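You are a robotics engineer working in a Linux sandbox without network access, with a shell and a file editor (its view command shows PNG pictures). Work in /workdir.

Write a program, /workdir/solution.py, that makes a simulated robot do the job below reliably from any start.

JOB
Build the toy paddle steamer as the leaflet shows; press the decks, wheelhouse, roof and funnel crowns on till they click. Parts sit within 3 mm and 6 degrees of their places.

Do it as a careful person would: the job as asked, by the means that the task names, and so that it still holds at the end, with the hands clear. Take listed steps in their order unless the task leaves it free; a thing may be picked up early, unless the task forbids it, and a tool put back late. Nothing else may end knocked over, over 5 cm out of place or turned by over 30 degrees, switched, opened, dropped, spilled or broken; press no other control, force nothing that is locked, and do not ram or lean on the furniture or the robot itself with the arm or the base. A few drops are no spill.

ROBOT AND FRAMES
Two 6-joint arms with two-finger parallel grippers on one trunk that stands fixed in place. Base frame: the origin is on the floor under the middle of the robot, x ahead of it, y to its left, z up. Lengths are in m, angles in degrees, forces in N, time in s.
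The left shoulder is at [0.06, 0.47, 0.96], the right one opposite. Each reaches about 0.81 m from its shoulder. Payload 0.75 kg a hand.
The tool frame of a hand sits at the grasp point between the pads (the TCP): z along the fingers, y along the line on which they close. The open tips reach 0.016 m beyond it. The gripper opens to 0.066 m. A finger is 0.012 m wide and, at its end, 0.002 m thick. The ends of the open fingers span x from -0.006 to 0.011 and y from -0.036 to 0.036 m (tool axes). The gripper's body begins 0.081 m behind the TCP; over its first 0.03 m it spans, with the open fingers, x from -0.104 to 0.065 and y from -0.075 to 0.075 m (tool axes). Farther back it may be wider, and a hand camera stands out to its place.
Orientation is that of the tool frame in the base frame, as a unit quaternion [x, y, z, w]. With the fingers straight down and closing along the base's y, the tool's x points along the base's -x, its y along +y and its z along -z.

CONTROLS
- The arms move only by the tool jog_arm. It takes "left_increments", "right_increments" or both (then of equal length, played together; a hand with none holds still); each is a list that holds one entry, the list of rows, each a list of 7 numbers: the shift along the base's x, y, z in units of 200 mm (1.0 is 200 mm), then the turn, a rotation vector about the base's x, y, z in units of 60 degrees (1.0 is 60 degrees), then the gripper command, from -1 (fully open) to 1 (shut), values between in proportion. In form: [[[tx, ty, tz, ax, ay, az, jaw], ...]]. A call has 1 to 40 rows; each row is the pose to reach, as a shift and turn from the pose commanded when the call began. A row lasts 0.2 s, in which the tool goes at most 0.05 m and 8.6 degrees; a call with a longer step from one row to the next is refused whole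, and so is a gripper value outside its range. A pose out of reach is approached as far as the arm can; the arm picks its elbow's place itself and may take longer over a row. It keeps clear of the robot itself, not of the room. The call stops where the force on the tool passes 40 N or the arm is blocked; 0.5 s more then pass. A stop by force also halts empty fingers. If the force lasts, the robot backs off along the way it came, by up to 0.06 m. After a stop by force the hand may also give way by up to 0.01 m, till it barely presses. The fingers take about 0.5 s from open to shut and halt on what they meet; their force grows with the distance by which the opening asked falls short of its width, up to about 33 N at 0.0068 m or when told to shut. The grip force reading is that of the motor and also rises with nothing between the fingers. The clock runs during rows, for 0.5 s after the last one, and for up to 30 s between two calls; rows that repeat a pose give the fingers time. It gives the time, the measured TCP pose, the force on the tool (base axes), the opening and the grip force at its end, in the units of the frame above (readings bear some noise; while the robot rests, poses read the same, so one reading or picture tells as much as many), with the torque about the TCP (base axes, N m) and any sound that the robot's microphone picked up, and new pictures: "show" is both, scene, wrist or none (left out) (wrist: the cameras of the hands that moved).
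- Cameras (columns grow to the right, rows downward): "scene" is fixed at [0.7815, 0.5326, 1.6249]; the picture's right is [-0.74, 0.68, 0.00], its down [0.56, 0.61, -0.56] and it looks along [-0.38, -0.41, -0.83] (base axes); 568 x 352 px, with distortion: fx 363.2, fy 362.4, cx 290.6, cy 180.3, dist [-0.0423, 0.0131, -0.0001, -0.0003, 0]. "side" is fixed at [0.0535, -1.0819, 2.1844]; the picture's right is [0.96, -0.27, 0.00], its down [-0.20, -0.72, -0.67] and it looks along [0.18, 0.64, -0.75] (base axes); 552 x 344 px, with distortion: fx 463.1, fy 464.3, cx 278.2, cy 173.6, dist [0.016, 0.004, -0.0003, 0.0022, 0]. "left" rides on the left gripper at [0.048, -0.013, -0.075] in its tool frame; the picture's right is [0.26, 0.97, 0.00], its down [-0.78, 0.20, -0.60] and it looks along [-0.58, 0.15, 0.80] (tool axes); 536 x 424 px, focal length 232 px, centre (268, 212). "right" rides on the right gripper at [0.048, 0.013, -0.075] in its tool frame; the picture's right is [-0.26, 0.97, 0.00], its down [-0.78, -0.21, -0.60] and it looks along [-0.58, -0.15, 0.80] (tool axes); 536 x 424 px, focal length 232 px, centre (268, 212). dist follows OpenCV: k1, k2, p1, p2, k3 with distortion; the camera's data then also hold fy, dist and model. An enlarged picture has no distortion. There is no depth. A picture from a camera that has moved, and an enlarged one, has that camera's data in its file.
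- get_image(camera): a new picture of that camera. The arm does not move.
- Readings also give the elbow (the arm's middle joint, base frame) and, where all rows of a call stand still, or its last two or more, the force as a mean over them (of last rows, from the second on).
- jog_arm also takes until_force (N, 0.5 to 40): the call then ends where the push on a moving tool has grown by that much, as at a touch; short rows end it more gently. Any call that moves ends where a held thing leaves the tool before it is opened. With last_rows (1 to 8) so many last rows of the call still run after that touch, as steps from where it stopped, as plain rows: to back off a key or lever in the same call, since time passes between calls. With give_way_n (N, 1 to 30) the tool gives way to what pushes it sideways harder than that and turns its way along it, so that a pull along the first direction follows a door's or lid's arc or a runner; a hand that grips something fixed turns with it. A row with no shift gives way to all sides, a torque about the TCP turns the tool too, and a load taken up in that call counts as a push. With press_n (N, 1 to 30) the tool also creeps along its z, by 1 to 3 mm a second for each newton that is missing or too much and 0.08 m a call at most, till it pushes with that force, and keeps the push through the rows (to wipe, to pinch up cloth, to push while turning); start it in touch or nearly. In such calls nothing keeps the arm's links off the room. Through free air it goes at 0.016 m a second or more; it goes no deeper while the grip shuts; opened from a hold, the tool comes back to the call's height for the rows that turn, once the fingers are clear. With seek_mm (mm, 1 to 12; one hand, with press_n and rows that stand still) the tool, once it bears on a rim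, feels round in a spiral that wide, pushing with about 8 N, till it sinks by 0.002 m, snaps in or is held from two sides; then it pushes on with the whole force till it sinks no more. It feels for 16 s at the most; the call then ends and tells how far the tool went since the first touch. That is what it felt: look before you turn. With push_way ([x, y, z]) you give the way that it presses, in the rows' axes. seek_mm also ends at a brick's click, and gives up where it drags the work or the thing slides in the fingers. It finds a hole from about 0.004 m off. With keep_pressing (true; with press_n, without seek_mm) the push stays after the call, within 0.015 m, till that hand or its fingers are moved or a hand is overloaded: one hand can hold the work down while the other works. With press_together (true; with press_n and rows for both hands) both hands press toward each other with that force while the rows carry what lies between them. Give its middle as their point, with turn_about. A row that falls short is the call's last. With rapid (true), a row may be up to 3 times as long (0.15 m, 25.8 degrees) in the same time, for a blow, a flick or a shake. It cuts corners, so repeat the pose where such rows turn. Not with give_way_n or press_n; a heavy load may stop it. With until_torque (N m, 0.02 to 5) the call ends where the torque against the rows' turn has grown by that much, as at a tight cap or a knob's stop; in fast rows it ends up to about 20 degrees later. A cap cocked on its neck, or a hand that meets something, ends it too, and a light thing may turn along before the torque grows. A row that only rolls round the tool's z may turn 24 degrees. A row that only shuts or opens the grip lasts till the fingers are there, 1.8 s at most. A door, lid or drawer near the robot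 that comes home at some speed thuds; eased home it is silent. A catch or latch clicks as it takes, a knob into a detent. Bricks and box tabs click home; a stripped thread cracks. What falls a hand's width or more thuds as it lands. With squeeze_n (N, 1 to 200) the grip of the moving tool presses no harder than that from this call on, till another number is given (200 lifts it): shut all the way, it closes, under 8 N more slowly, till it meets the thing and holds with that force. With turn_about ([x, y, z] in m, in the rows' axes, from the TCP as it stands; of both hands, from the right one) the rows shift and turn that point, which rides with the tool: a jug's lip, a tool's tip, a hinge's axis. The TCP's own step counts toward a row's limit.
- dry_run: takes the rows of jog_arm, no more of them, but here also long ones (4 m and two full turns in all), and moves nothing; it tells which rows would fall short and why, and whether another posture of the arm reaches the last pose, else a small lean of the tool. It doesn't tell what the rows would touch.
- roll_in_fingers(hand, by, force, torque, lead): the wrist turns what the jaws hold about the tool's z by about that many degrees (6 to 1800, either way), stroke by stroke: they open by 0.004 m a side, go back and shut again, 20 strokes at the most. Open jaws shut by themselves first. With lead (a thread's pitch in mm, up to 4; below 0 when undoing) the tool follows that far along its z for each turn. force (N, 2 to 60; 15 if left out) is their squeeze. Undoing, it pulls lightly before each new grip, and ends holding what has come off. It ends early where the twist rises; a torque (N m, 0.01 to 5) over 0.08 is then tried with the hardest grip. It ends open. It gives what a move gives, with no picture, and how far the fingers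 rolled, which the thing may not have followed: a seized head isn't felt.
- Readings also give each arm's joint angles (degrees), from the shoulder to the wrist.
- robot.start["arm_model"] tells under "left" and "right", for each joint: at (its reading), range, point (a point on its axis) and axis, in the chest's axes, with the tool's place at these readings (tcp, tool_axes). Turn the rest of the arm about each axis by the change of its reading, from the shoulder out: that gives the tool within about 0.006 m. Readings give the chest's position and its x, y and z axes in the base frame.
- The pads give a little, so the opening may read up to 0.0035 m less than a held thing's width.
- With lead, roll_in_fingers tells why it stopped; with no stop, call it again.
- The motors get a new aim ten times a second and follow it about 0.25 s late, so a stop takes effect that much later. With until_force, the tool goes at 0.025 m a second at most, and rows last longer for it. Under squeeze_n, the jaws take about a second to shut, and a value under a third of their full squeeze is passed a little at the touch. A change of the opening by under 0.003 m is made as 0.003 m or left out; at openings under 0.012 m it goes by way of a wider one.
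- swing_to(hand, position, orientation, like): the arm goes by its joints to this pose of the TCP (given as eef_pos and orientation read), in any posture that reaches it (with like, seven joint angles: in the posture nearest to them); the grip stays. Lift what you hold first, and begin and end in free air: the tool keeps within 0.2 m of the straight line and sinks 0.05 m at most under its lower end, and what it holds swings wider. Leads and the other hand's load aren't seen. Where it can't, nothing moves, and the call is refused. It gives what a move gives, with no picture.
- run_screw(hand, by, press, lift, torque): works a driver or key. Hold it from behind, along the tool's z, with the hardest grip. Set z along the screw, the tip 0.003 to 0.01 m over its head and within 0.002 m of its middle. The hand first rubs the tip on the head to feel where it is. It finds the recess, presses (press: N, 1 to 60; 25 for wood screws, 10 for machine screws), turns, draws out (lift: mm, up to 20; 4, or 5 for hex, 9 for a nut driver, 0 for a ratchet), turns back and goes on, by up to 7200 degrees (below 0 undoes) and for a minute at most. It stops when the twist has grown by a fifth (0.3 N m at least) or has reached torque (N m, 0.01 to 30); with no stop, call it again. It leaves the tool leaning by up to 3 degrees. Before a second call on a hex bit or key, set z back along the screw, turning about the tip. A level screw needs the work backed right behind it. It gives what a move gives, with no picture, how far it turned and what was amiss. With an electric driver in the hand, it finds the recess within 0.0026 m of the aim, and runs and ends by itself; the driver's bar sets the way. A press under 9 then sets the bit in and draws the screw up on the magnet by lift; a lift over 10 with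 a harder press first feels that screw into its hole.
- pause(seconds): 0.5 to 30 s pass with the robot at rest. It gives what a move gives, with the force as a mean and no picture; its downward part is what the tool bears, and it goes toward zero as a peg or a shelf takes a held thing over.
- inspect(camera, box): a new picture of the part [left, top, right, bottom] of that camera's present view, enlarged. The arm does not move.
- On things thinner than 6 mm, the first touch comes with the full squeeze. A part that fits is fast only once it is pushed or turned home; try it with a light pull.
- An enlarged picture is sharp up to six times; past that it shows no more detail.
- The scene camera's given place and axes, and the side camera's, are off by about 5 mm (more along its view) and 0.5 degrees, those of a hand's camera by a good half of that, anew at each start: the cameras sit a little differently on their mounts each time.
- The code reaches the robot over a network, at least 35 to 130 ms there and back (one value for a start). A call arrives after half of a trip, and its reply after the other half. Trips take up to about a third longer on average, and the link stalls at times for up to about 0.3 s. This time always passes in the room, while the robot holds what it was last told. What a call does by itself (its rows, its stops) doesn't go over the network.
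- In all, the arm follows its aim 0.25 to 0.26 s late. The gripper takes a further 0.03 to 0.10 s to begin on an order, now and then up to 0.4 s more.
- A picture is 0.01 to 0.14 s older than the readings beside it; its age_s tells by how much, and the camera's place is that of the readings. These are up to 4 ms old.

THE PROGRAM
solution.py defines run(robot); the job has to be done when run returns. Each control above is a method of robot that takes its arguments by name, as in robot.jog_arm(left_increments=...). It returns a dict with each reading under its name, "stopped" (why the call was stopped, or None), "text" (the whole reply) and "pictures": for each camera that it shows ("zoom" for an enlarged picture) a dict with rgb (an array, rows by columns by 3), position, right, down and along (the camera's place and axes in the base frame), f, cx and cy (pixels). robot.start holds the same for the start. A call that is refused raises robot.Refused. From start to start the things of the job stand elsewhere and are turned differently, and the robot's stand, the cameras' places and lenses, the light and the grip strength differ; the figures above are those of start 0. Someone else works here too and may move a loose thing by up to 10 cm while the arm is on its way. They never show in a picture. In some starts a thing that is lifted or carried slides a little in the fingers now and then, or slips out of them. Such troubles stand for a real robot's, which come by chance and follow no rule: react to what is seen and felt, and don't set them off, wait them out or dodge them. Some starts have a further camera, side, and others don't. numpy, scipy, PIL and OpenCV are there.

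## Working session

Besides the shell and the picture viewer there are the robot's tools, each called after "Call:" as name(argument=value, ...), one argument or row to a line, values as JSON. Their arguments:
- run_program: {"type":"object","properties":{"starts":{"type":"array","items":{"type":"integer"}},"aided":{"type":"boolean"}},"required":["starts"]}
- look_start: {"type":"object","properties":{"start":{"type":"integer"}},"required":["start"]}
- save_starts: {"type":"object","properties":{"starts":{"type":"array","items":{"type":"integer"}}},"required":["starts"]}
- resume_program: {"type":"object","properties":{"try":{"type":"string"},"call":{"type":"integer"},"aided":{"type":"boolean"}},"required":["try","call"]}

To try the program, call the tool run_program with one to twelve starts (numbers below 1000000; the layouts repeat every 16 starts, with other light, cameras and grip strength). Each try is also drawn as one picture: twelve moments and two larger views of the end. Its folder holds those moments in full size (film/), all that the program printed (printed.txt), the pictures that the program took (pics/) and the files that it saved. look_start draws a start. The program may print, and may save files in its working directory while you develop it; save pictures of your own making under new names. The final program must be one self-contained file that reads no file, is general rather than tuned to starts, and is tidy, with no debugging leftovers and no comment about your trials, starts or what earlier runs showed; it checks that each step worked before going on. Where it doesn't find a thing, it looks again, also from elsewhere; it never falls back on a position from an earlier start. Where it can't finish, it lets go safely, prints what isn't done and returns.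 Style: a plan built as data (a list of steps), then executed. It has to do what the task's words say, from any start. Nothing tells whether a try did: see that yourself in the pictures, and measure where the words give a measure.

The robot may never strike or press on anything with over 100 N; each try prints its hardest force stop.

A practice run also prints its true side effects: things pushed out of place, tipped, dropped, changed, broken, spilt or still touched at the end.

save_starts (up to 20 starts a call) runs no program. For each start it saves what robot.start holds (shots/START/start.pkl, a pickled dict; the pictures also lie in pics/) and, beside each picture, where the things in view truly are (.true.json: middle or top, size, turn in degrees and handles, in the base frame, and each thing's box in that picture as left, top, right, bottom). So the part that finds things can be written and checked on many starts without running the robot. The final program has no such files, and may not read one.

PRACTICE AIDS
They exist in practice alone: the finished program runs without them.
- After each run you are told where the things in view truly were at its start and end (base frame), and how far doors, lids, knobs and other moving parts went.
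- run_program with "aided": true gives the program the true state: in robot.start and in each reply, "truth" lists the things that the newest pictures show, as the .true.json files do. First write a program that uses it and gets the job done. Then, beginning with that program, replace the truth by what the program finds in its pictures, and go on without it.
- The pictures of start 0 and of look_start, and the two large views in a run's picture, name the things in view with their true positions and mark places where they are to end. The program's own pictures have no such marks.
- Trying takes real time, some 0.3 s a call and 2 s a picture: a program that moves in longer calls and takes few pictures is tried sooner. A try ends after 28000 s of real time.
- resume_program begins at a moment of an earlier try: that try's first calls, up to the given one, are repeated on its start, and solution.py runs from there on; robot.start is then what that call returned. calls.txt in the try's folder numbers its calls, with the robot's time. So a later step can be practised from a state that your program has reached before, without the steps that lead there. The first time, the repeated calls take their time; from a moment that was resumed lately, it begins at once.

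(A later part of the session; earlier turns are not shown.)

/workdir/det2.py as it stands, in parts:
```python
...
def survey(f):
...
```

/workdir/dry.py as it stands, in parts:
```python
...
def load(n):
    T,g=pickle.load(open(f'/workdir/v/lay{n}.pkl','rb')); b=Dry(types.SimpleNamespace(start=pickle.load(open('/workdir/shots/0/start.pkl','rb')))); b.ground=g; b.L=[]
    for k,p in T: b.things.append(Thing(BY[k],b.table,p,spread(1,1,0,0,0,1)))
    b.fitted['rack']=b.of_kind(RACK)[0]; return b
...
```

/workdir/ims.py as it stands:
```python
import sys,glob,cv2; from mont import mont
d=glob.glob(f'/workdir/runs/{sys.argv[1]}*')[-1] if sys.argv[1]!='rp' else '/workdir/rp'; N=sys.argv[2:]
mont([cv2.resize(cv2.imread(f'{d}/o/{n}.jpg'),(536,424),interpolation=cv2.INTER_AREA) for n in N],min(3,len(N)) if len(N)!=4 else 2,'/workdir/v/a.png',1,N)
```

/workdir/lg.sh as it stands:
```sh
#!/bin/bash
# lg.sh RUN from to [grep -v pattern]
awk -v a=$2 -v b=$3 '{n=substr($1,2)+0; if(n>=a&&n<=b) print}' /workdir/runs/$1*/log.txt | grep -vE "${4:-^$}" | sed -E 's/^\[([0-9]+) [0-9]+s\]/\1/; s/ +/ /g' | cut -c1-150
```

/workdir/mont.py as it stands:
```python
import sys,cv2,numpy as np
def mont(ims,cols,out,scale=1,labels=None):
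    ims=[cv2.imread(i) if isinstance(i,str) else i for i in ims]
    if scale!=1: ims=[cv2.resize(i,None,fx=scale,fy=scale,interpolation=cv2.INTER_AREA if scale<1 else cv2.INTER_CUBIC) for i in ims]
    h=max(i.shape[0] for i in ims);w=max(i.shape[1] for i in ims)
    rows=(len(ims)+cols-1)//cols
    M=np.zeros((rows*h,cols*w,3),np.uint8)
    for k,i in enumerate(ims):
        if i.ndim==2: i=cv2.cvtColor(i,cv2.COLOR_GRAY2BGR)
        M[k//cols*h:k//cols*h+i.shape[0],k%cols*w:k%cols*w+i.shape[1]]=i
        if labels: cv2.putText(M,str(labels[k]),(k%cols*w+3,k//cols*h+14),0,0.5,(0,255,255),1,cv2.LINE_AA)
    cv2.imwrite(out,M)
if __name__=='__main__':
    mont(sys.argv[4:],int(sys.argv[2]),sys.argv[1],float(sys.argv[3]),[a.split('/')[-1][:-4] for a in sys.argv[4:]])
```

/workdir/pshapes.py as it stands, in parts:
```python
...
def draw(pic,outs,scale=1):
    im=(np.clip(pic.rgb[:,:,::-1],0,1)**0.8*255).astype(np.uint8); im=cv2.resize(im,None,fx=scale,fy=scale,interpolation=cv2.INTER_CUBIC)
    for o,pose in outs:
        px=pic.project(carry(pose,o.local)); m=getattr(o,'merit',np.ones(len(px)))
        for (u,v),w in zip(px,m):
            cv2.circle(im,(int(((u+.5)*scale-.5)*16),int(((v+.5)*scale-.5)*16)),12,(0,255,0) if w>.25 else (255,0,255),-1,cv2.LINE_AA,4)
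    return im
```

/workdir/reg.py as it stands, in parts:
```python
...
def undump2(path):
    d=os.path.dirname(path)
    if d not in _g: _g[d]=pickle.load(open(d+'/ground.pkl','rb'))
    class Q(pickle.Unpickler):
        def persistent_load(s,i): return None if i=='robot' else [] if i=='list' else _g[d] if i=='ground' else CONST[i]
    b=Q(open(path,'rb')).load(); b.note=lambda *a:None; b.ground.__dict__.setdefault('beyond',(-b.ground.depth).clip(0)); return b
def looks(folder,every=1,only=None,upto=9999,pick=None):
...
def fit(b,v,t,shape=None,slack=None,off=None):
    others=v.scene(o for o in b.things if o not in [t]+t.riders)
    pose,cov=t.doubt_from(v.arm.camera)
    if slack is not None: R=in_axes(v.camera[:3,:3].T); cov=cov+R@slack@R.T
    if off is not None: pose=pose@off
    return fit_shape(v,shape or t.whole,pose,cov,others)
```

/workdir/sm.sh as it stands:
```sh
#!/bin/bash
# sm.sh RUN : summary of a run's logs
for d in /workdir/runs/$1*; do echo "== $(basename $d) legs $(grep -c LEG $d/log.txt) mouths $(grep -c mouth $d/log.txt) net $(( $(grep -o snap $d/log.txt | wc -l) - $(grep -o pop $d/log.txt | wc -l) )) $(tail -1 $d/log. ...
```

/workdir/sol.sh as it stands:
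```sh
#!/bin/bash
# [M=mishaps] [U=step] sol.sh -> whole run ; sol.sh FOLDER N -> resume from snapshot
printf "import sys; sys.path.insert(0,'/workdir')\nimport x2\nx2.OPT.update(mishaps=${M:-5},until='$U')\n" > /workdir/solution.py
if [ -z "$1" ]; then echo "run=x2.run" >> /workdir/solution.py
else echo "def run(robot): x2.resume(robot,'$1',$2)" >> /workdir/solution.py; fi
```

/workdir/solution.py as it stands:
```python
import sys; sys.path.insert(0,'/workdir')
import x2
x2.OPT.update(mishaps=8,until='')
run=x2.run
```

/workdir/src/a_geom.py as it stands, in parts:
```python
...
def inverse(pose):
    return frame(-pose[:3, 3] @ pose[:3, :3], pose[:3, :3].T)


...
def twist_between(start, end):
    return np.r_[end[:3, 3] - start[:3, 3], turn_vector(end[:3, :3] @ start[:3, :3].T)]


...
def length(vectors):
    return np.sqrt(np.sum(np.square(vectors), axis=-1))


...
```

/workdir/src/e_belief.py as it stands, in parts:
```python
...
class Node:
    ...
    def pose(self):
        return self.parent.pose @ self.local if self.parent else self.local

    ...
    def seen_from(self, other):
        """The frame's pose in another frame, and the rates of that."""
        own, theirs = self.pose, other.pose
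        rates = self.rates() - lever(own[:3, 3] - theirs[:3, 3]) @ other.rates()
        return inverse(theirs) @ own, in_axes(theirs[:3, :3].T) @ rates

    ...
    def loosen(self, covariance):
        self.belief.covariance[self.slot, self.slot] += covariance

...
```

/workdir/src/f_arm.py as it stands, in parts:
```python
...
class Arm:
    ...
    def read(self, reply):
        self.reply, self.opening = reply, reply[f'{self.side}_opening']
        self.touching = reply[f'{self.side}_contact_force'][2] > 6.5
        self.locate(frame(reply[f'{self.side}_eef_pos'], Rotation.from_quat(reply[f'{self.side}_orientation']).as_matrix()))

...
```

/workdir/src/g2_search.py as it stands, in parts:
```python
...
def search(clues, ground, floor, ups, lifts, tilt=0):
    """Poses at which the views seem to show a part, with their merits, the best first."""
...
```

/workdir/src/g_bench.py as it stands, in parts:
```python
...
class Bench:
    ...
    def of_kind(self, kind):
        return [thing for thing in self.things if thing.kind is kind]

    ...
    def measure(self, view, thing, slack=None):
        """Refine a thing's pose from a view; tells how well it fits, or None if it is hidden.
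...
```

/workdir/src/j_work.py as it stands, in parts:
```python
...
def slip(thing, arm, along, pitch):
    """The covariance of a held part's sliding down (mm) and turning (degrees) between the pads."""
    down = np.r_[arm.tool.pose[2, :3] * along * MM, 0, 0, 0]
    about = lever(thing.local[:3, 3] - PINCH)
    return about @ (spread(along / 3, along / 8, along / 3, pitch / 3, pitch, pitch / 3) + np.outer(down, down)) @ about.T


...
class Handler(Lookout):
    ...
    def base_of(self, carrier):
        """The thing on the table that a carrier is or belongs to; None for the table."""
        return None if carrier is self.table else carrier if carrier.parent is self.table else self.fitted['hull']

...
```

```bash
cd /workdir && cat > t64.py <<'E'
from det2 import *
import multiprocessing as mp
def one(f):
    b=survey(f); L=sorted(int(x[1:-4]) for x in os.listdir(f'runs/{f}/s') if x[0]=='L'); o=undump2(f'runs/{f}/s/L{L[0]}.pkl')
    print(f,L[0],[(t.kind.name,round(d/MM)) for t in o.things if (d:=min(length(x.middle-t.middle) for x in b.of_kind(t.kind)))>2*MM])
    if '57' in f:
        for a in b.notes:
            if a[:2]==('adopt','flag') and len(a[4]) and np.mean(a[4])>.5: print(*a[2:])
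mp.Pool(2).map(one,sys.argv[1:],1)
E
python t64.py 049_start141 049_start100 052_start57 | cut -c1-150 | tail -12; grep "adopt flag" runs/052_start57/log.txt | cut -c1-130 | head -8;  python - <<'E'
import pickle
L=pickle.load(open('layouts.pkl','rb'))
for s in (141,100):
    print([t['centre'] for t in L[s%16] if 'hull' in t['name']])
E
grep -h -o '"name": "boat hull"[^}]*' shots/141/pics/*scene.true.json shots/100/pics/*scene.true.json | cut -c1-120
```

```text
049_start141 67 []
052_start57 67 [('hull', 3), ('paddle wheel', 3), ('upper deck', 4), ('roof', 4), ('funnel', 3), ('funnel', 4), ('life ring', 2), ('wheelhouse', 4), (
1 least 0.58 [0.87 0.86 0.94 0.63] [0.432 0.326 0.751] [-0.  1.  0.]
049_start100 67 [('main deck', 3), ('mast', 3), ('life ring', 2), ('rack', 2), ('saloon', 3), ('motor', 3), ('pillar', 2), ('flag', 5)]
[67 46s] adopt flag 0 least 0.58 [0.42 0.53 0.36 0.3 ] [0.425 0.321 0.742] [0. 0. 1.]
[67 46s] adopt flag 0 least 0.58 [0.5  0.42 0.34 0.4 ] [0.426 0.321 0.739] [0. 0. 1.]
[67 46s] adopt flag 0 least 0.58 [0.56 0.48 0.45 0.41] [0.425 0.322 0.743] [0. 0. 1.]
[67 46s] adopt flag 1 least 0.58 [0.53 0.44 0.46 0.37] [0.422 0.321 0.754] [0. 0. 1.]
[67 46s] adopt flag 0 least 0.58 [0.44 0.51 0.14 0.25] [0.425 0.322 0.754] [0. 0. 1.]
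[67 46s] adopt flag 0 least 0.60 [0.37 0.36 0.26 0.09] [0.416 0.324 0.756] [0. 0. 1.]
[67 46s] adopt flag 0 least 0.81 [0.2  0.15 0.13] [ 0.63  -0.272  0.738] [0. 0. 1.]
[67 46s] adopt flag 0 least 0.85 [0.33 0.07 0.1  0.09] [ 0.636 -0.273  0.744] [0. 0. 1.]
[[0.501, -0.041, 0.757]]
[[0.567, -0.097, 0.767]]
"name": "boat hull", "centre": [0.51, 0.059, 0.763], "size": [0.28, 0.072, 0.048], "yaw": -95.0, "tilt": 0, "foot_top_z"
"name": "boat hull", "centre": [0.482, 0.016, 0.759], "size": [0.28, 0.072, 0.048], "yaw": -100.0, "tilt": 0, "foot_top_
```

```bash
cd /workdir; M=8 ./sol.sh
```

```text
(no output)
```

Call:
run_program(
  starts=[101,103,106,108,116],
)

```text
start 101: the program ran to its end; ended at 931 s after 810 calls; force stops 0; side effects: none; picture: runs/054_start101/film.png
truly, at the start (base frame, m): boat hull middle [0.507, -0.119, 0.761], turned -104.0 degrees; ballast bar middle [0.559, -0.207, 0.744], turned 66.0 degrees; clockwork motor middle [0.445, -0.292, 0.747], turned 110.0 degrees; paddle wheel middle [0.387, -0.139, 0.76], turned -77.0 degrees; deck pillar middle [0.521, 0.121, 0.757], turned -75.0 degrees; deck pillar middle [0.43, 0.033, 0.757], turned 108.0 degrees; deck pillar middle [0.458, -0.081, 0.757], turned 75.0 degrees; deck pillar middle [0.354, 0.143, 0.757], turned -180.0 degrees; boat funnel middle [0.376, -0.329, 0.759], turned 169.0 degrees; boat funnel middle [0.424, -0.434, 0.759], turned 131.0 degrees; boat saloon middle [0.35, 0.051, 0.75], turned -101.0 degrees; boat mast middle [0.475, 0.25, 0.788], turned -101.0 degrees; boat flag middle [0.568, 0.108, 0.746], turned -33.0 degrees; life ring middle [0.45, 0.123, 0.766], turned -101.0 degrees; main deck middle [0.615, 0.176, 0.745], turned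 92.0 degrees; funnel crown middle [0.284, -0.219, 0.743], turned 25.0 degrees
truly, at the end (base frame, m): boat hull middle [0.391, -0.13, 0.761], turned 140.0 degrees; ballast bar middle [0.367, -0.109, 0.748], turned -40.0 degrees; clockwork motor middle [0.434, -0.166, 0.751], turned 140.0 degrees; paddle wheel middle [0.486, -0.21, 0.764], turned 140.0 degrees; deck pillar middle [0.366, -0.084, 0.786], turned -103.0 degrees; deck pillar middle [0.456, -0.16, 0.786], turned 14.0 degrees; deck pillar middle [0.341, -0.113, 0.786], turned -106.0 degrees; boat funnel middle [0.427, -0.16, 0.828], turned -56.0 degrees; boat funnel middle [0.401, -0.138, 0.828], turned -28.0 degrees; boat saloon middle [0.399, -0.137, 0.786], turned 140.0 degrees; boat mast middle [0.321, -0.07, 0.806], turned -74.0 degrees; boat flag middle [0.331, -0.078, 0.844], turned 140.0 degrees; life ring middle [0.301, -0.054, 0.777], turned -129.0 degrees; main deck middle [0.395, -0.133, 0.773], turned 140.0 degrees; funnel crown middle [0.427, -0.16, 0.85], turned -57.0 degrees; funnel crown middle [0.401, -0.138, 0.85], turned -18.0 degrees

start 103: the program ran to its end; ended at 914 s after 801 calls; force stops 0; side effects: none; picture: runs/054_start103/film.png
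truly, at the start (base frame, m): boat hull middle [0.467, 0.041, 0.765], turned -91.0 degrees; ballast bar middle [0.54, 0.149, 0.748], turned 88.0 degrees; clockwork motor middle [0.31, 0.111, 0.751], turned -151.0 degrees; paddle wheel middle [0.37, -0.023, 0.765], turned -74.0 degrees; deck pillar middle [0.421, 0.4, 0.761], turned -17.0 degrees; deck pillar middle [0.395, 0.156, 0.761], turned -79.0 degrees; deck pillar middle [0.255, 0.369, 0.761], turned 18.0 degrees; deck pillar middle [0.554, 0.07, 0.761], turned 136.0 degrees; boat funnel middle [0.363, 0.045, 0.763], turned 171.0 degrees; boat funnel middle [0.555, 0.006, 0.763], turned 166.0 degrees; boat saloon middle [0.442, 0.327, 0.754], turned -88.0 degrees; boat mast middle [0.372, 0.383, 0.792], turned -90.0 degrees; boat flag middle [0.294, 0.368, 0.75], turned 72.0 degrees; life ring middle [0.373, 0.253, 0.77], turned -90.0 degrees; main deck middle [0.514, 0.385, 0.75], turned 98.0 degrees; funnel crown middle [0.553, -0.428, 0.748], turned -112.0 degrees
truly, at the end (base frame, m): boat hull middle [0.378, 0.022, 0.765], turned -141.0 degrees; ballast bar middle [0.353, 0.002, 0.752], turned 39.0 degrees; clockwork motor middle [0.422, 0.057, 0.755], turned 39.0 degrees; paddle wheel middle [0.475, 0.099, 0.769], turned 38.0 degrees; deck pillar middle [0.42, 0.08, 0.79], turned 3.0 degrees; deck pillar middle [0.444, 0.05, 0.79], turned -107.0 degrees; deck pillar middle [0.351, -0.023, 0.79], turned 70.0 degrees; deck pillar middle [0.328, 0.006, 0.79], turned 157.0 degrees; boat funnel middle [0.388, 0.03, 0.832], turned 88.0 degrees; boat funnel middle [0.415, 0.051, 0.832], turned -134.0 degrees; boat saloon middle [0.386, 0.028, 0.79], turned 39.0 degrees; boat mast middle [0.306,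 -0.036, 0.81], turned 99.0 degrees; boat flag middle [0.316, -0.028, 0.848], turned -142.0 degrees; life ring middle [0.286, -0.052, 0.781], turned 94.0 degrees; main deck middle [0.382, 0.025, 0.778], turned -141.0 degrees; funnel crown middle [0.415, 0.051, 0.854], turned -134.0 degrees

start 106: the program ran to its end; ended at 1036 s after 889 calls; force stops 0; side effects: none; picture: runs/054_start106/film.png
truly, at the start (base frame, m): boat hull middle [0.587, -0.136, 0.754], turned -79.0 degrees; ballast bar middle [0.475, -0.046, 0.737], turned -166.0 degrees; clockwork motor middle [0.407, -0.111, 0.74], turned 47.0 degrees; paddle wheel middle [0.455, -0.178, 0.754], turned -93.0 degrees; deck pillar middle [0.427, 0.259, 0.75], turned 56.0 degrees; deck pillar middle [0.438, 0.014, 0.75], turned -2.0 degrees; deck pillar middle [0.531, 0.044, 0.75], turned -171.0 degrees; deck pillar middle [0.421, -0.036, 0.75], turned 102.0 degrees; boat funnel middle [0.533, -0.36, 0.752], turned -170.0 degrees; boat funnel middle [0.459, -0.345, 0.752], turned -142.0 degrees; boat saloon middle [0.541, 0.105, 0.743], turned -96.0 degrees; boat mast middle [0.483, 0.177, 0.781], turned -105.0 degrees; boat flag middle [0.444, 0.17, 0.757], turned -141.0 degrees; life ring middle [0.45, 0.051, 0.759], turned -105.0 degrees; main deck middle [0.638, 0.144, 0.739], turned -93.0 degrees; funnel crown middle [0.439, -0.43, 0.737], turned 11.0 degrees
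truly, at the end (base frame, m): boat hull middle [0.469, -0.148, 0.754], turned 158.0 degrees; ballast bar middle [0.439, -0.136, 0.741], turned -22.0 degrees; clockwork motor middle [0.521, -0.169, 0.744], turned -22.0 degrees; paddle wheel middle [0.584, -0.193, 0.758], turned 158.0 degrees; deck pillar middle [0.43, -0.112, 0.779], turned 101.0 degrees; deck pillar middle [0.539, -0.157, 0.779], turned -58.0 degrees; boat funnel middle [0.481, -0.153, 0.822], turned 170.0 degrees; boat funnel middle [0.512, -0.166, 0.822], turned 111.0 degrees; boat saloon middle [0.478, -0.152, 0.779], turned 158.0 degrees; boat mast middle [0.383, -0.114, 0.799], turned -159.0 degrees; boat flag middle [0.395, -0.119, 0.837], turned 158.0 degrees; life ring middle [0.359, -0.105, 0.77], turned -174.0 degrees; main deck middle [0.473, -0.15, 0.767], turned 158.0 degrees; funnel crown middle [0.481, -0.153, 0.843], turned -110.0 degrees; funnel crown middle [0.512, -0.166, 0.843], turned 51.0 degrees; upper deck middle [0.478, -0.152, 0.803], turned 158.0 degrees

start 108: the program ran to its end; ended at 1013 s after 911 calls; force stops 0; side effects: none; picture: runs/054_start108/film.png
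truly, at the start (base frame, m): boat hull middle [0.53, 0.02, 0.771], turned -88.0 degrees; ballast bar middle [0.361, 0.063, 0.754], turned -9.0 degrees; clockwork motor middle [0.612, -0.029, 0.757], turned 118.0 degrees; paddle wheel middle [0.425, -0.055, 0.771], turned -101.0 degrees; deck pillar middle [0.395, 0.188, 0.767], turned 163.0 degrees; deck pillar middle [0.469, 0.429, 0.767], turned 79.0 degrees; deck pillar middle [0.332, 0.272, 0.767], turned 97.0 degrees; deck pillar middle [0.3, 0.115, 0.767], turned 150.0 degrees; boat funnel middle [0.405, -0.264, 0.769], turned -115.0 degrees; boat funnel middle [0.603, -0.393, 0.769], turned -75.0 degrees; boat saloon middle [0.482, 0.357, 0.76], turned -92.0 degrees; boat mast middle [0.413, 0.358, 0.798], turned -87.0 degrees; boat flag middle [0.499, 0.22, 0.756], turned -147.0 degrees; life ring middle [0.42, 0.228, 0.776], turned -87.0 degrees; main deck middle [0.563, 0.294, 0.756], turned -90.0 degrees; funnel crown middle [0.603, -0.152, 0.754], turned 105.0 degrees
truly, at the end (base frame, m): boat hull middle [0.385, -0.008, 0.771], turned 128.0 degrees; ballast bar middle [0.366, 0.018, 0.758], turned -52.0 degrees; clockwork motor middle [0.419, -0.052, 0.761], turned 128.0 degrees; paddle wheel middle [0.46, -0.106, 0.775], turned -52.0 degrees; deck pillar middle [0.37, 0.043, 0.796], turned -122.0 degrees; deck pillar middle [0.442, -0.05, 0.796], turned 125.0 degrees; deck pillar middle [0.34, 0.02, 0.796], turned -153.0 degrees; boat funnel middle [0.414, -0.044, 0.839], turned 31.0 degrees; boat funnel middle [0.393, -0.018, 0.839], turned 77.0 degrees; boat saloon middle [0.391, -0.016, 0.796], turned 128.0 degrees; boat mast middle [0.329, 0.065, 0.816], turned 128.0 degrees; boat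 flag middle [0.337, 0.055, 0.854], turned 128.0 degrees; life ring middle [0.313, 0.086, 0.787], turned 11.0 degrees; main deck middle [0.388, -0.011, 0.784], turned 128.0 degrees; funnel crown middle [0.393, -0.018, 0.86], turned -157.0 degrees; funnel crown middle [0.414, -0.044, 0.86], turned -179.0 degrees

start 116: the program ran to its end; ended at 1136 s after 942 calls; force stops 0; side effects: none; picture: runs/054_start116/film.png
truly, at the start (base frame, m): boat hull middle [0.567, -0.097, 0.763], turned -100.0 degrees; ballast bar middle [0.417, 0.06, 0.746], turned -124.0 degrees; clockwork motor middle [0.42, 0.255, 0.749], turned -32.0 degrees; paddle wheel middle [0.425, -0.098, 0.763], turned -98.0 degrees; deck pillar middle [0.394, 0.173, 0.759], turned 171.0 degrees; deck pillar middle [0.508, 0.048, 0.759], turned -148.0 degrees; deck pillar middle [0.427, 0.001, 0.759], turned 26.0 degrees; deck pillar middle [0.455, -0.043, 0.759], turned -110.0 degrees; boat funnel middle [0.589, -0.278, 0.761], turned 164.0 degrees; boat funnel middle [0.534, -0.287, 0.761], turned 77.0 degrees; boat saloon middle [0.479, 0.309, 0.752], turned 172.0 degrees; boat mast middle [0.556, 0.232, 0.79], turned -94.0 degrees; boat flag middle [0.705, 0.172, 0.746], turned 93.0 degrees; life ring middle [0.548, 0.102, 0.768], turned -94.0 degrees; main deck middle [0.641, 0.147, 0.748], turned -99.0 degrees; funnel crown middle [0.354, -0.438, 0.746], turned -143.0 degrees
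truly, at the end (base frame, m): boat hull middle [0.461, -0.126, 0.763], turned 159.0 degrees; ballast bar middle [0.43, -0.115, 0.75], turned 159.0 degrees; clockwork motor middle [0.513, -0.146, 0.754], turned -21.0 degrees; paddle wheel middle [0.577, -0.171, 0.767], turned 159.0 degrees; deck pillar middle [0.422, -0.09, 0.789], turned -127.0 degrees; deck pillar middle [0.408, -0.126, 0.789], turned 143.0 degrees; deck pillar middle [0.532, -0.133, 0.789], turned -50.0 degrees; boat funnel middle [0.473, -0.131, 0.831], turned 164.0 degrees; boat funnel middle [0.505, -0.143, 0.831], turned 78.0 degrees; boat saloon middle [0.47, -0.13, 0.788], turned 159.0 degrees; boat mast middle [0.375, -0.093, 0.808], turned -73.0 degrees; boat flag middle [0.387, -0.097, 0.846], turned 158.0 degrees; life ring middle [0.351, -0.083, 0.779], turned -110.0 degrees; main deck middle [0.465, -0.128, 0.776], turned 159.0 degrees; funnel crown middle [0.473, -0.131, 0.852], turned 84.0 degrees; funnel crown middle [0.505, -0.143, 0.852], turned -172.0 degrees
```

```bash
cd /workdir; ./sm.sh 054
```

```text
== 054_start101 legs 24 mouths 23 net 6 [809 925s] PLACED flag flag [-0.5 -0.1  0.8] [-0.1 -0.3  0.1]
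[442 515s] MISHAP stopped in row 5 (right hand): the held thing left the tool; the commanded pose is now the measured one
[463 530s] GONE funnel [np.float64(0.08499991029009361), np.float64(0.06915716059820541), np.float64(0.06251050102623255), np.floa
[463 530s] hunt []
== 054_start103 legs 23 mouths 23 net 6 [800 908s] PLACED flag flag [-0.4  0.2  0.8] [-0.   0.4 -1. ]
[498 559s] MISHAP stopped in row 6 (left hand): the held thing left the tool; the commanded pose is now the measured one
[519 571s] hunt []
== 054_start106 legs 27 mouths 26 net 6 [888 1030s] PLACED flag flag [-0.4  0.3  0.3] [ 0.1 -0.9 -0.3]
[719 835s] MISHAP the mast is not in its seat
[740 852s] hunt []
[808 928s] MISHAP the flag is not where it was
[828 943s] hunt []
== 054_start108 legs 28 mouths 23 net 6 [910 1009s] PLACED flag flag [0.2 0.2 1.2] [-0.4 -0.  -0.2]
[115 133s] MISHAP the hull is not where it was
[132 146s] hunt []
[479 540s] MISHAP stopped in row 12 (right hand): the held thing left the tool; the commanded pose is now the measured one
[500 551s] hunt []
[609 682s] MISHAP stopped in row 4 (right hand): the held thing left the tool; the commanded pose is now the measured one
[630 696s] hunt []
[766 864s] MISHAP the mast lies another way round
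[787 879s] hunt []
[790 891s] MISHAP the mast lies another way round
[811 908s] hunt []
== 054_start116 legs 30 mouths 28 net 6 [941 1133s] PLACED flag flag [ 0.2 -0.1  0.8] [ 0.2  0.5 -0. ]
[728 876s] MISHAP the roof is not where it was
[748 890s] hunt []
[849 1009s] MISHAP the flag is not where it was
[857 1015s] hunt []
```

```bash
cd /workdir && ./lg.sh 054_start106 700 720 "approach|adopt"; ./lg.sh 054_start108 763 815 "approach|adopt"; python ims.py 054_start106 704 719; cp v/a.png v/b.png; python ims.py 054_start108 766 790; python -c "
import cv2,numpy as np; cv2.imwrite('v/a.png',np.vstack([cv2.imread('v/b.png'),cv2.imread('v/a.png')]))"; sed -n 85,135p src/c_parts.py
```

```text
700 look mast 0.87 d0.9/0.9
700 inhand [ 0.2 -0. 1.4 -0.5 0.7 -0. ]
702 look hull 0.83 d0.4/0.1; mast 0.74 d0.2/0.1
704 look hull 0.89 d0.2/0.1; mast 0.82 d0.2/0.0
707 look hull 0.90 d0.1/0.1; mast 0.81 d0.1/0.1
709 mouth [ 0.2 -0.1 15. ]
710 down 11.3 [ 0. 0. 12.] F [-0.4, 1.3, 2.2] 
711 down 7.5 [-0.7 0.4 9.3] F [0.4, -1.8, 1.7] 
712 down 3.8 [-0.9 0.3 5.6] F [0.3, -0.5, 1.4] 
713 down 0.0 [-0.8 0.3 1.8] F [1.0, -1.1, 1.4] 
714 push 8 [ 2. -1.7 -1.3] F [-0.7, 2.0, 4.0] 
715 push 15 [ 3.2 -3.2 -1.1] F [3.9, -7.3, 12.8] 
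716 push 3 [ 3.4 -3.3 -1.2] F [3.0, -3.8, 4.8] 
719 JUMP mast 0.91>0.89
719 look hull 0.94 d0.7/0.5; mast 0.91 d5.6/2.6
719 PLACED mast mast [-2.5 1.9 -2. ] [1.8 1.8 0.5]
719 MISHAP the mast is not in its seat
763 look hull 0.93 d0.9/0.1; wheelhouse 0.94 d0.2/0.1; roof 0.91 d1.0/0.2
763 PLACED roof roof [ 0.4 -0.4 -0.8] [ 0. 0.2 -0.1]
763 LEG mast -> mast left cost 5.3 tilt 4/5 skew 0 pinch [-0. 0. 58.] spare [16. 16.] [0.42 0.36] [0.34 0.06] real 1241 cpu 113 rss 734
766 look mast 0.72 d2.9/1.3
766 MISTAKEN mast [1.35 1.45]
766 MISHAP the mast lies another way round
787 hunt []
787 LEG mast -> table left cost 55.1 tilt 60/31 skew 0 pinch [ 0. 0. 45.] spare [16. 6.] [0.41 0.35] [0.53 0.34] real 1269 cpu 118 rss 734
790 look mast 0.84 d2.1/4.3
790 MISTAKEN mast [1.48 1.61]
790 MISHAP the mast lies another way round
811 hunt []
811 LEG mast -> mast left cost 18.3 tilt 5/5 skew 0 pinch [-0. 0. 58.] spare [16. 16.] [0.42 0.36] [0.34 0.06] real 1299 cpu 119 rss 734
814 look mast 0.96 d3.1/1.0
    """Ways to pinch a part at these heights, the best first, and at these (x, y, cost).

    The heading is that of the closing line: None for any, 'up' for along the part's upright.
    """
    return [((x, y, z), heading, width, cost + extra + 0.6 * rank)
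            for rank, z in enumerate(heights) for x, y, extra in places]


class Kind:
    """A sort of part.

    `symmetry` turns about its upright look alike, and so does a `reversible` one upside down.
    It rests with its direction `up` upward, at first `lifts` above the table.
    """

    def __init__(self, name, shape, colour, pinches=(), symmetry=1, reversible=False, up=(0, 0, 1), lifts=(0,)):
        self.name, self.shape, self.colour = name, SHAPES.get(shape, shape), colour
        self.pinches, self.symmetry, self.up, self.lifts = pinches, symmetry, up, lifts
        self.palette = list(dict.fromkeys(['table', colour] + [solid.colour for solid in self.shape.solids]))
        self.palette += ['dusk'] * any(metal in self.palette for metal in METALS)
        overs = [at(), frame(2 * Z * self.shape.middle[2], turn(X * math.pi))][:1 + reversible]
        self.turns = np.array([over @ at(yaw=360 * k / symmetry) for over in overs for k in range(symmetry)])

    def rests(self):
        """Every direction of the part that can point up while it lies on the table."""
        planes, ups = ConvexHull(self.shape.corners - self.shape.corners.mean(0)).equations, [self.up]
        for plane in planes[np.argsort(-planes[:, 3])]:
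            balanced = (planes[:, :3] @ (-plane[3] * plane[:3]) + planes[:, 3]).max() < 1e-6
            lowest = planes[planes[:, :3] @ plane[:3] > 0.95, 3].max() < plane[3] + 0.01 * MM
            if balanced and lowest and (self.turns[:, :3, :3] @ -plane[:3] @ np.transpose(ups)).max() < 0.75:
                ups.append(tuple(-plane[:3]))
        return tuple(ups)

    def distinct(self, rotations, tolerance):
        """These rotations of the part, without those that look like an earlier one."""
        kept = np.zeros((0, 3, 3))
        for rotation in rotations:
            if not (np.einsum('aij,bij->ab', kept, rotation @ self.turns[:, :3, :3]) > 1 + 2 * math.cos(tolerance)).any():
                kept = np.concatenate([kept, rotation[None]])
        return kept

    def doubles(self, pose):
        """This pose and those others of about the same bulk that could be taken for it."""
        corners, middle = self.shape.corners, self.shape.middle
        size, quarters = np.ptp(corners, axis=0), sorted(Rotation.create_group('O').as_matrix(), key=lambda r: -r.trace())
        quarters = [r for r in quarters if (abs(r) @ size / size).max() < 1.45 and (r[2, 2] > 0.9 or size.max() < 0.2)]
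        poses = pose @ frame(middle, self.distinct(quarters, 20 * DEG)) @ frame(-middle)
        lowest = carry_all(poses, corners)[..., 2].min(1)
        return shifted(poses, np.outer(lowest[0] - lowest, Z))
```

View /workdir/v/a.png

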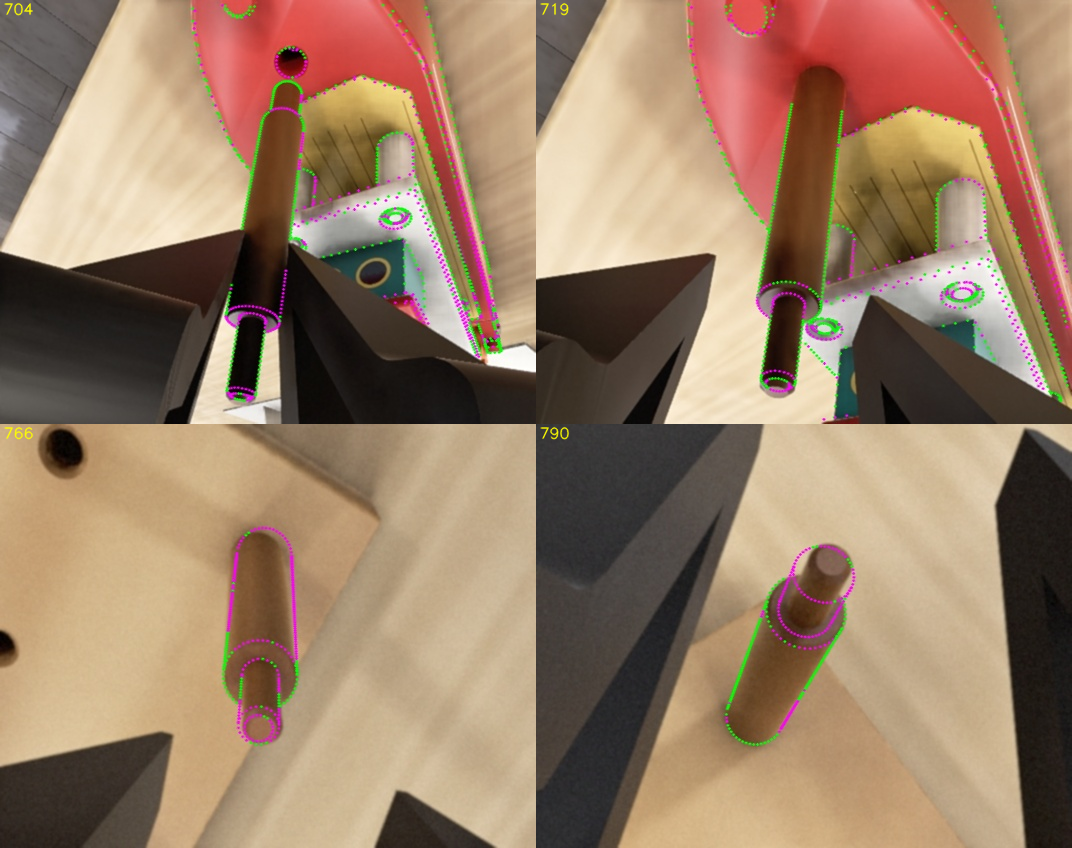

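```bash
cd /workdir && sed -n 1,84p src/c_parts.py
```

```text
from b_solids import *


# ---------------------------------------------------------------- the kit (millimetres)

def pocket(size_x, size_y, x):
    mouth = Loft([[(x + i * (size_x / 2 + cut), j * (size_y / 2 + cut), z)
                   for i, j in ((1, 1), (-1, 1), (-1, -1), (1, -1))] for cut, z in ((0, 10.5), (1.5, 12.01))])
    return Solid('red', block(size_x + 6, size_y + 6, 4, 12, x), [block(size_x, size_y, 4, 10.51, x), mouth])


def outrigger(near, far):
    cuts = ([(-127.5, 33), (-120.5, 33), (-117.5, 36.01), (-130.5, 36.01)],
            [(-127.5, 24.5), (-120.5, 24.5), (-120.5, 33.01), (-127.5, 33.01)])
    return Solid('red', block(46, far - near, 16, 36, -117, (near + far) / 2),
                 [plate(cut, near - 0.01, far + 0.01) for cut in cuts])


def hull_shape():
    rim = np.array(mirrored([(-94, 34.6), (-92.8, 35.8), (69.4, 35.9), (77.4, 35.1), (87.3, 32.5), (97.2, 29.7),
                             (107.1, 26), (115.1, 21.3), (123, 15), (133.9, 5.4), (135.9, 1.6)]))
    inward = unit(np.roll(rim, -1, 0) - rim)[:, ::-1] * (1, -1)
    before = np.roll(inward, 1, 0)
    inward = (inward + before) / (1 + np.sum(inward * before, 1))[:, None]
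    body = Loft([[(x, y, z) for x, y in rim + cut * inward] for cut, z in ((1, 0), (0, 1), (0, 35.15), (0.85, 36))])
    recess = prism(mirrored([(-89.1, 29.4), (67.8, 29.4), (80.1, 17.2)]), 28, 36.01)
    return Shape(Solid('red', body, [recess, block(154.8, 52, 4, 28.01, -8.3), peg(4.6, 22, 36.01, 93)]),
                 Solid('red', peg(4.5, 36, 48, 119, bevel=1)), pocket(44.8, 22.8, -56), pocket(56.8, 18.8, 32),
                 outrigger(26.6, 34.6), outrigger(-34.6, -26.6))


def pillar_holes(x, top):
    return [body for i in (-59, 59) for y in (-19, 19) for body in
            bore(3.7, 1, top, x + i, y, 1.2) + [Lathe([(4.9, -0.01), (3.7, 1)], x + i, y)]]


def ring_shape():
    around = np.radians([-90, -50, -15, 15, 50, 90])
    return Shape(Solid('striped', Lathe(list(zip(9.3 + 3.8 * np.cos(around), 4 + 4 * np.sin(around)))),
                       [Lathe([(9.3, -0.01), (6.3, 1.3)]), peg(5.5, 1.29, 6.71), Lathe([(6.3, 6.7), (9.3, 8.01)])]))


def wheel_shape():
    blade = np.array(mirrored([(25, 1.3), (-25, 1.3)]))
    return Shape(Solid('steel', peg(2.9, -35, 35)),
                 Solid('orange', peg(18.7, -24.7, -21.6)), Solid('orange', peg(18.7, 21.6, 24.7)),
                 *[Solid('orange', prism(blade @ turn(Z * k * 45 * DEG)[:2, :2], -24, 24)) for k in range(4)])


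def rack_shape():
    holes = [body for k in range(4) for body in bore(3.7, 10, 18, 45 * k, -44, 1.2)] + [peg(4.7, 4, 18.01)]
    return Shape(Solid('beech', block(180, 84, 0, 18, 70, -22), holes),
                 Solid('beech', peg(2.5, 18, 31.6, 75)), Solid('beech', peg(3, 18, 29.6, 130)))


METALS = ('steel', 'grey')
SHAPES = dict(
    hull=hull_shape(), rack=rack_shape(), ring=ring_shape(), wheel=wheel_shape(),
    motor=Shape(Solid('grey', block(44, 22, 0, 20)),
                *[Solid('brass', peg(r, 20, 20.5, x), exact=False) for x, r in ((0, 9), (12.7, 4), (-12.7, 4))]),
    ballast=Shape(Solid('steel', block(56, 18, 0, 14))),
    main=Shape(Solid('cream', prism(mirrored([(-84, 29), (72, 29), (84, 17)]), 0, 8), pillar_holes(-5, 8)),
               Solid('white', block(69.4, 33.4, 8, 17.4, -5, bevel=1.5))),
    saloon=Shape(Solid('blue', block(76, 40, 0, 26), [block(70, 34, -0.01, 26.01)])),
    pillar=Shape(Solid('pale', peg(6.1, 7.3, 32.7)), Solid('pale', peg(3.5, 32.7, 40, bevel=1.1)),
                 Solid('pale', Lathe([(2.4, 0), (3.5, 1.1), (3.5, 7.3)]))),
    upper=Shape(Solid('white', block(138, 56, 0, 7, bevel=0.7), pillar_holes(0, 7)),
                Solid('white', block(21.4, 31.4, 7, 13, 35, bevel=1.5)),
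                Solid('white', peg(5, 7, 20, -37, bevel=1)), Solid('white', peg(5, 7, 20, -3, bevel=1))),
    funnel=Shape(Solid('yellow', peg(9.45, 0, 26.5), [peg(5.15, -0.01, 26.51)]),
                 Solid('red', peg(9.65, 26.5, 32), [peg(9.45, 26.49, 32.01)]),
                 Solid('yellow', peg(9.45, 26.5, 44), bore(5.15, 26.5, 44, sink=0.9))),
    house=Shape(Solid('teal', block(28, 38, 0, 24), [block(22, 32, -0.01, 24.01)])),
    crown=Shape(Solid('black', peg(13, 0, 12.7), bore(5.4, 7, 12.7, sink=2.4) + [peg(9.8, -0.01, 7)])),
    roof=Shape(Solid('red', block(34, 44, 6.1, 9.7, bevel=0.5)), Solid('red', block(21.4, 31.4, 0, 6.1)),
               Solid('yellow', peg(6.1, 9.7, 20, bevel=2))),
    mast=Shape(Solid('brown', peg(6, 14, 76)), Solid('brown', peg(3, 76, 94, bevel=0.9)),
               Solid('brown', peg(4.2, 0, 14))),
    flag=Shape(Solid('green', peg(6.4, 0, 18), bore(3.2, 0, 18)),
               Solid('green', plate([(-5.9, 1.3), (-31.8, 9), (-5.9, 16.7)], -1.2, 1.2))),
)


def pinches(width, heading, heights, places=((0, 0, 0),), cost=0):
```

```bash
cd /workdir && cat > t65.py <<'E'
from reg import *
import multiprocessing as mp
def one(f):
    J={}
    for m in re.finditer(r'\[(\d+) \d+s\] JUMP (.*) \d',open(f'runs/{f}/log.txt').read()): J.setdefault(int(m[1]),[]).append(m[2])
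    out=[]
    for n,b,v,T in looks(f,pick=J):
        for t in T:
            if t.kind.name in J[n]:
                arm=v.arm; base=b.base_of(t.parent) if t is not arm.load else None
                sl=slip(t,arm,4,8) if t is arm.load else SHOVE if not base and abs(t.pose[2,2])>math.cos(3*DEG) else TUMBLE
                a=fit(b,v,t); c=b.belief.covariance.copy(); t.loosen(sl); r=fit(b,v,t); b.belief.covariance=c
                if a and r:
                    na,nr=len(a.outline.local),len(r.outline.local); d=twist_between(a.pose,r.pose)/U
                    out.append((f[9:],n,t.kind.name+'*'*(t is arm.load),a.quality,r.quality,r.closeness-a.closeness,r.closeness*min(nr/na,1)-a.closeness-8/nr,length(d[:3]),length(d[3:])))
            else: b.measure(v,t)
    return out
if __name__=='__main__':
    R=sum(mp.Pool(2).map(one,[os.path.basename(p) for a in sys.argv[1:] for p in glob.glob(f'runs/{a}*')],1),[]); print(len(R))
    for r in sorted(R,key=lambda r:r[6]):
        if r[7]>2 and r[6]<.25: print('%s %d %s q%.2f>%.2f gain %.2f/%.2f d%.1f/%.1f'%r)
E
python t65.py 052 053 054
```

```text
81
138 890 mast q0.90>0.91 gain 0.06/-0.05 d4.8/3.3
106 719 mast q0.89>0.91 gain 0.07/-0.04 d4.2/3.8
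67 190 hull q0.80>0.85 gain 0.05/-0.02 d2.4/0.1
47 148 hull q0.73>0.76 gain 0.04/0.03 d2.1/0.1
57 859 life ring* q0.80>0.80 gain 0.06/0.04 d3.0/6.8
108 843 mast q0.95>0.96 gain 0.09/0.06 d2.9/5.0
40 191 hull q0.83>0.86 gain 0.09/0.07 d2.6/0.1
46 231 hull q0.81>0.87 gain 0.15/0.11 d3.1/0.0
67 128 hull* q0.57>0.81 gain 0.21/0.20 d2.0/3.5
116 873 flag* q0.75>0.97 gain 0.29/0.20 d3.3/11.0
47 143 hull q0.54>0.80 gain 0.25/0.25 d2.8/0.3
```

```bash
cd /workdir && ./lg.sh 053_start67 186 212 "approach|adopt" | cut -c1-90; echo; ./lg.sh 052_start40 187 206 "approach|adopt"| cut -c1-90; echo;  ./lg.sh 053_start46 227 245 "approach|adopt"| cut -c1-90; for d in runs/05[234]*; do awk -v d=${d:9} '/LEG/{if(c>1)printf "%s %s x%d; ",d,l,c; c=0; l=$1" "$4" "$5" "$6} /mouth/{c++}' $d/log.txt; done
```

```text
188 mouth [ 0.2 -0. 9.2]
190 JUMP hull 0.83>0.70
190 look hull 0.83 d2.6/0.1; ballast 0.93 d0.2/0.2
190 down 6.1 [2.6 0.4 6.2] F [0.2, -0.1, -0.2] 
192 look hull 0.80 d0.2/0.1; ballast 0.99 d0.2/0.2
192 down 3.0 [ 0.8 -0.2 3.6] F [-0.1, 0.0, -0.5] 
195 look hull 0.76 d0.7/0.0; ballast 0.96 d1.0/0.4
195 PLACED ballast ballast [-0.4 -0.1 0.9] [ 0.2 -0.3 -0.1]
195 LEG main deck -> table left cost 30.5 tilt 30/30 skew 5 pinch [-27. 0. 14.] spare [17.
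198 look main deck 0.86 d0.6/0.1
202 look main deck 0.85 d0.4/0.0
206 look main deck 0.87 d0.1/0.0
207 grip 32.099999999999994 33.4
209 look main deck 0.83 d1.0/1.4
209 inhand [-1.3 -0.4 0.3 1.1 -0.1 0.9]

187 look ballast 0.93 d0.5/0.9
187 inhand [ 0.3 0.2 0.7 -0.9 0.1 -0.2]
189 look hull 0.77 d1.4/0.2; ballast 0.96 d0.6/0.3
191 JUMP hull 0.86>0.83
191 look hull 0.86 d3.2/0.2; ballast 1.00 d0.1/0.3
193 look hull 0.78 d0.2/0.0; ballast 1.00 d0.0/0.1
198 mouth [-0.2 0.2 9.5]
200 look hull 0.78 d0.6/0.1; ballast 1.00 d0.0/0.1
200 down 6.3 [-0.7 -0.8 7. ] F [0.1, -0.1, -0.1] 
202 look hull 0.79 d0.2/0.0; ballast 1.00 d0.0/0.1
202 down 3.0 [-1.4 -1.2 6.1] F [0.0, -1.0, 3.3] 
203 push 8 [-2.3 0.2 3.1] F [0.1, 0.0, 0.0] 
206 look hull 0.89 d0.4/0.1; ballast 0.99 d1.6/0.5
206 PLACED ballast ballast [0.6 0.3 1.4] [ 0.3 -0.4 -0.1]
206 LEG main deck -> main deck left cost 12.8 tilt 15/15 skew 0 pinch [-3. 0. 12.] spare [

227 look ballast 0.91 d0.2/0.3
227 inhand [-0.2 -0.1 -0.4 0.3 0.2 -0.1]
229 look hull 0.78 d0.8/0.0; ballast 0.91 d0.2/0.1
231 JUMP hull 0.84>0.81
231 look hull 0.84 d1.0/0.2; ballast 1.00 d0.1/0.1
234 look hull 0.86 d0.2/0.0; ballast 0.98 d0.0/0.0
238 mouth [ 0.4 0.3 10.6]
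240 look hull 0.81 d0.2/0.0; ballast 0.99 d0.1/0.1
240 down 6.8 [ 0.2 -0.8 8.3] F [-0.3, 1.4, -0.1] 
242 look hull 0.84 d0.2/0.0; ballast 0.92 d0.0/0.1
242 down 3.0 [0.1 0.4 3.9] F [-2.8, -4.0, -0.9] 
245 look hull 0.93 d0.8/0.1; ballast 1.00 d0.9/0.4
245 PLACED ballast ballast [0.3 0.4 0.8] [ 0.2 -0.3 -0.2]
245 LEG flag -> table left cost 9.0 tilt 10/10 skew 0 pinch [-17. -0. 10.] spare [16. 16.]
start57 [200 main deck -> x6; start57 [813 life ring -> x2; start67 [221 main deck -> x3; start103 [202 main deck -> x2; start116 [579 funnel -> forward x2; 
```

```bash
cd /workdir && cat > t66.py <<'E'
from reg import *
import multiprocessing as mp
from mont import mont
def one(f):
    log=open(f'runs/{f}/log.txt').read(); a=int(re.search(r'\[(\d+) \d+s\] LEG ballast -> ballast',log)[1]); N=[int(m[1]) for m in re.finditer(r'\[(\d+) \d+s\]   look hull.*ballast',log) if int(m[1])>a][1:2]
    for n,b,v,T in looks(f,pick=N):
        t=T[0]; p=t.seen_from(v.arm.camera)[0]; a=fit(b,v,t); t.loosen(SHOVE); r=fit(b,v,t)
        print(f[9:],n,'cam x %.0f'%(inverse(p)[0,3]/MM),'tight %.1f loose %.1f'%tuple((inverse(p)@x.pose)[0,3]/MM for x in (a,r)),'gain %.2f'%(r.closeness-a.closeness),end='; ',flush=True)
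        return [cv2.resize(pshapes.draw(v,[(x.outline,x.pose)]),(670,530)) for x in (a,r)]
if __name__=='__main__':
    F=[os.path.basename(p) for a in sys.argv[1:] for p in sorted(glob.glob(f'runs/{a}*'))]
    R=mp.Pool(2).map(one,F,1); mont(R[F.index('052_start40')],2,'v/a.png')
E
python t66.py 052 053 054
```

```text
138 187 cam x 98 tight 0.1 loose -1.1 gain 0.03; 27 267 cam x 78 tight 0.7 loose 0.7 gain 0.02; 40 191 cam x 80 tight 0.6 loose 3.2 gain 0.09; 49 235 cam x -14 tight -0.0 loose -0.0 gain 0.00; 57 188 cam x -25 tight -0.3 loose -0.3 gain -0.01; 46 231 cam x 76 tight 0.4 loose 3.5 gain 0.15; 47 217 cam x 76 tight 0.2 loose 0.8 gain 0.08; 52 261 cam x -37 tight -0.0 loose -0.1 gain 0.01; 53 180 cam x -34 tight 0.0 loose 0.1 gain 0.00; 67 183 cam x 76 tight 0.3 loose 1.7 gain 0.12; 101 184 cam x 76 tight 0.4 loose 1.0 gain 0.06; 103 190 cam x -22 tight -0.0 loose -0.0 gain -0.00; 106 182 cam x -22 tight -0.0 loose -0.0 gain 0.00; 108 226 cam x 84 tight 0.1 loose 2.6 gain 0.01; 116 209 cam x 110 tight 0.1 loose 0.1 gain 0.01; 
```

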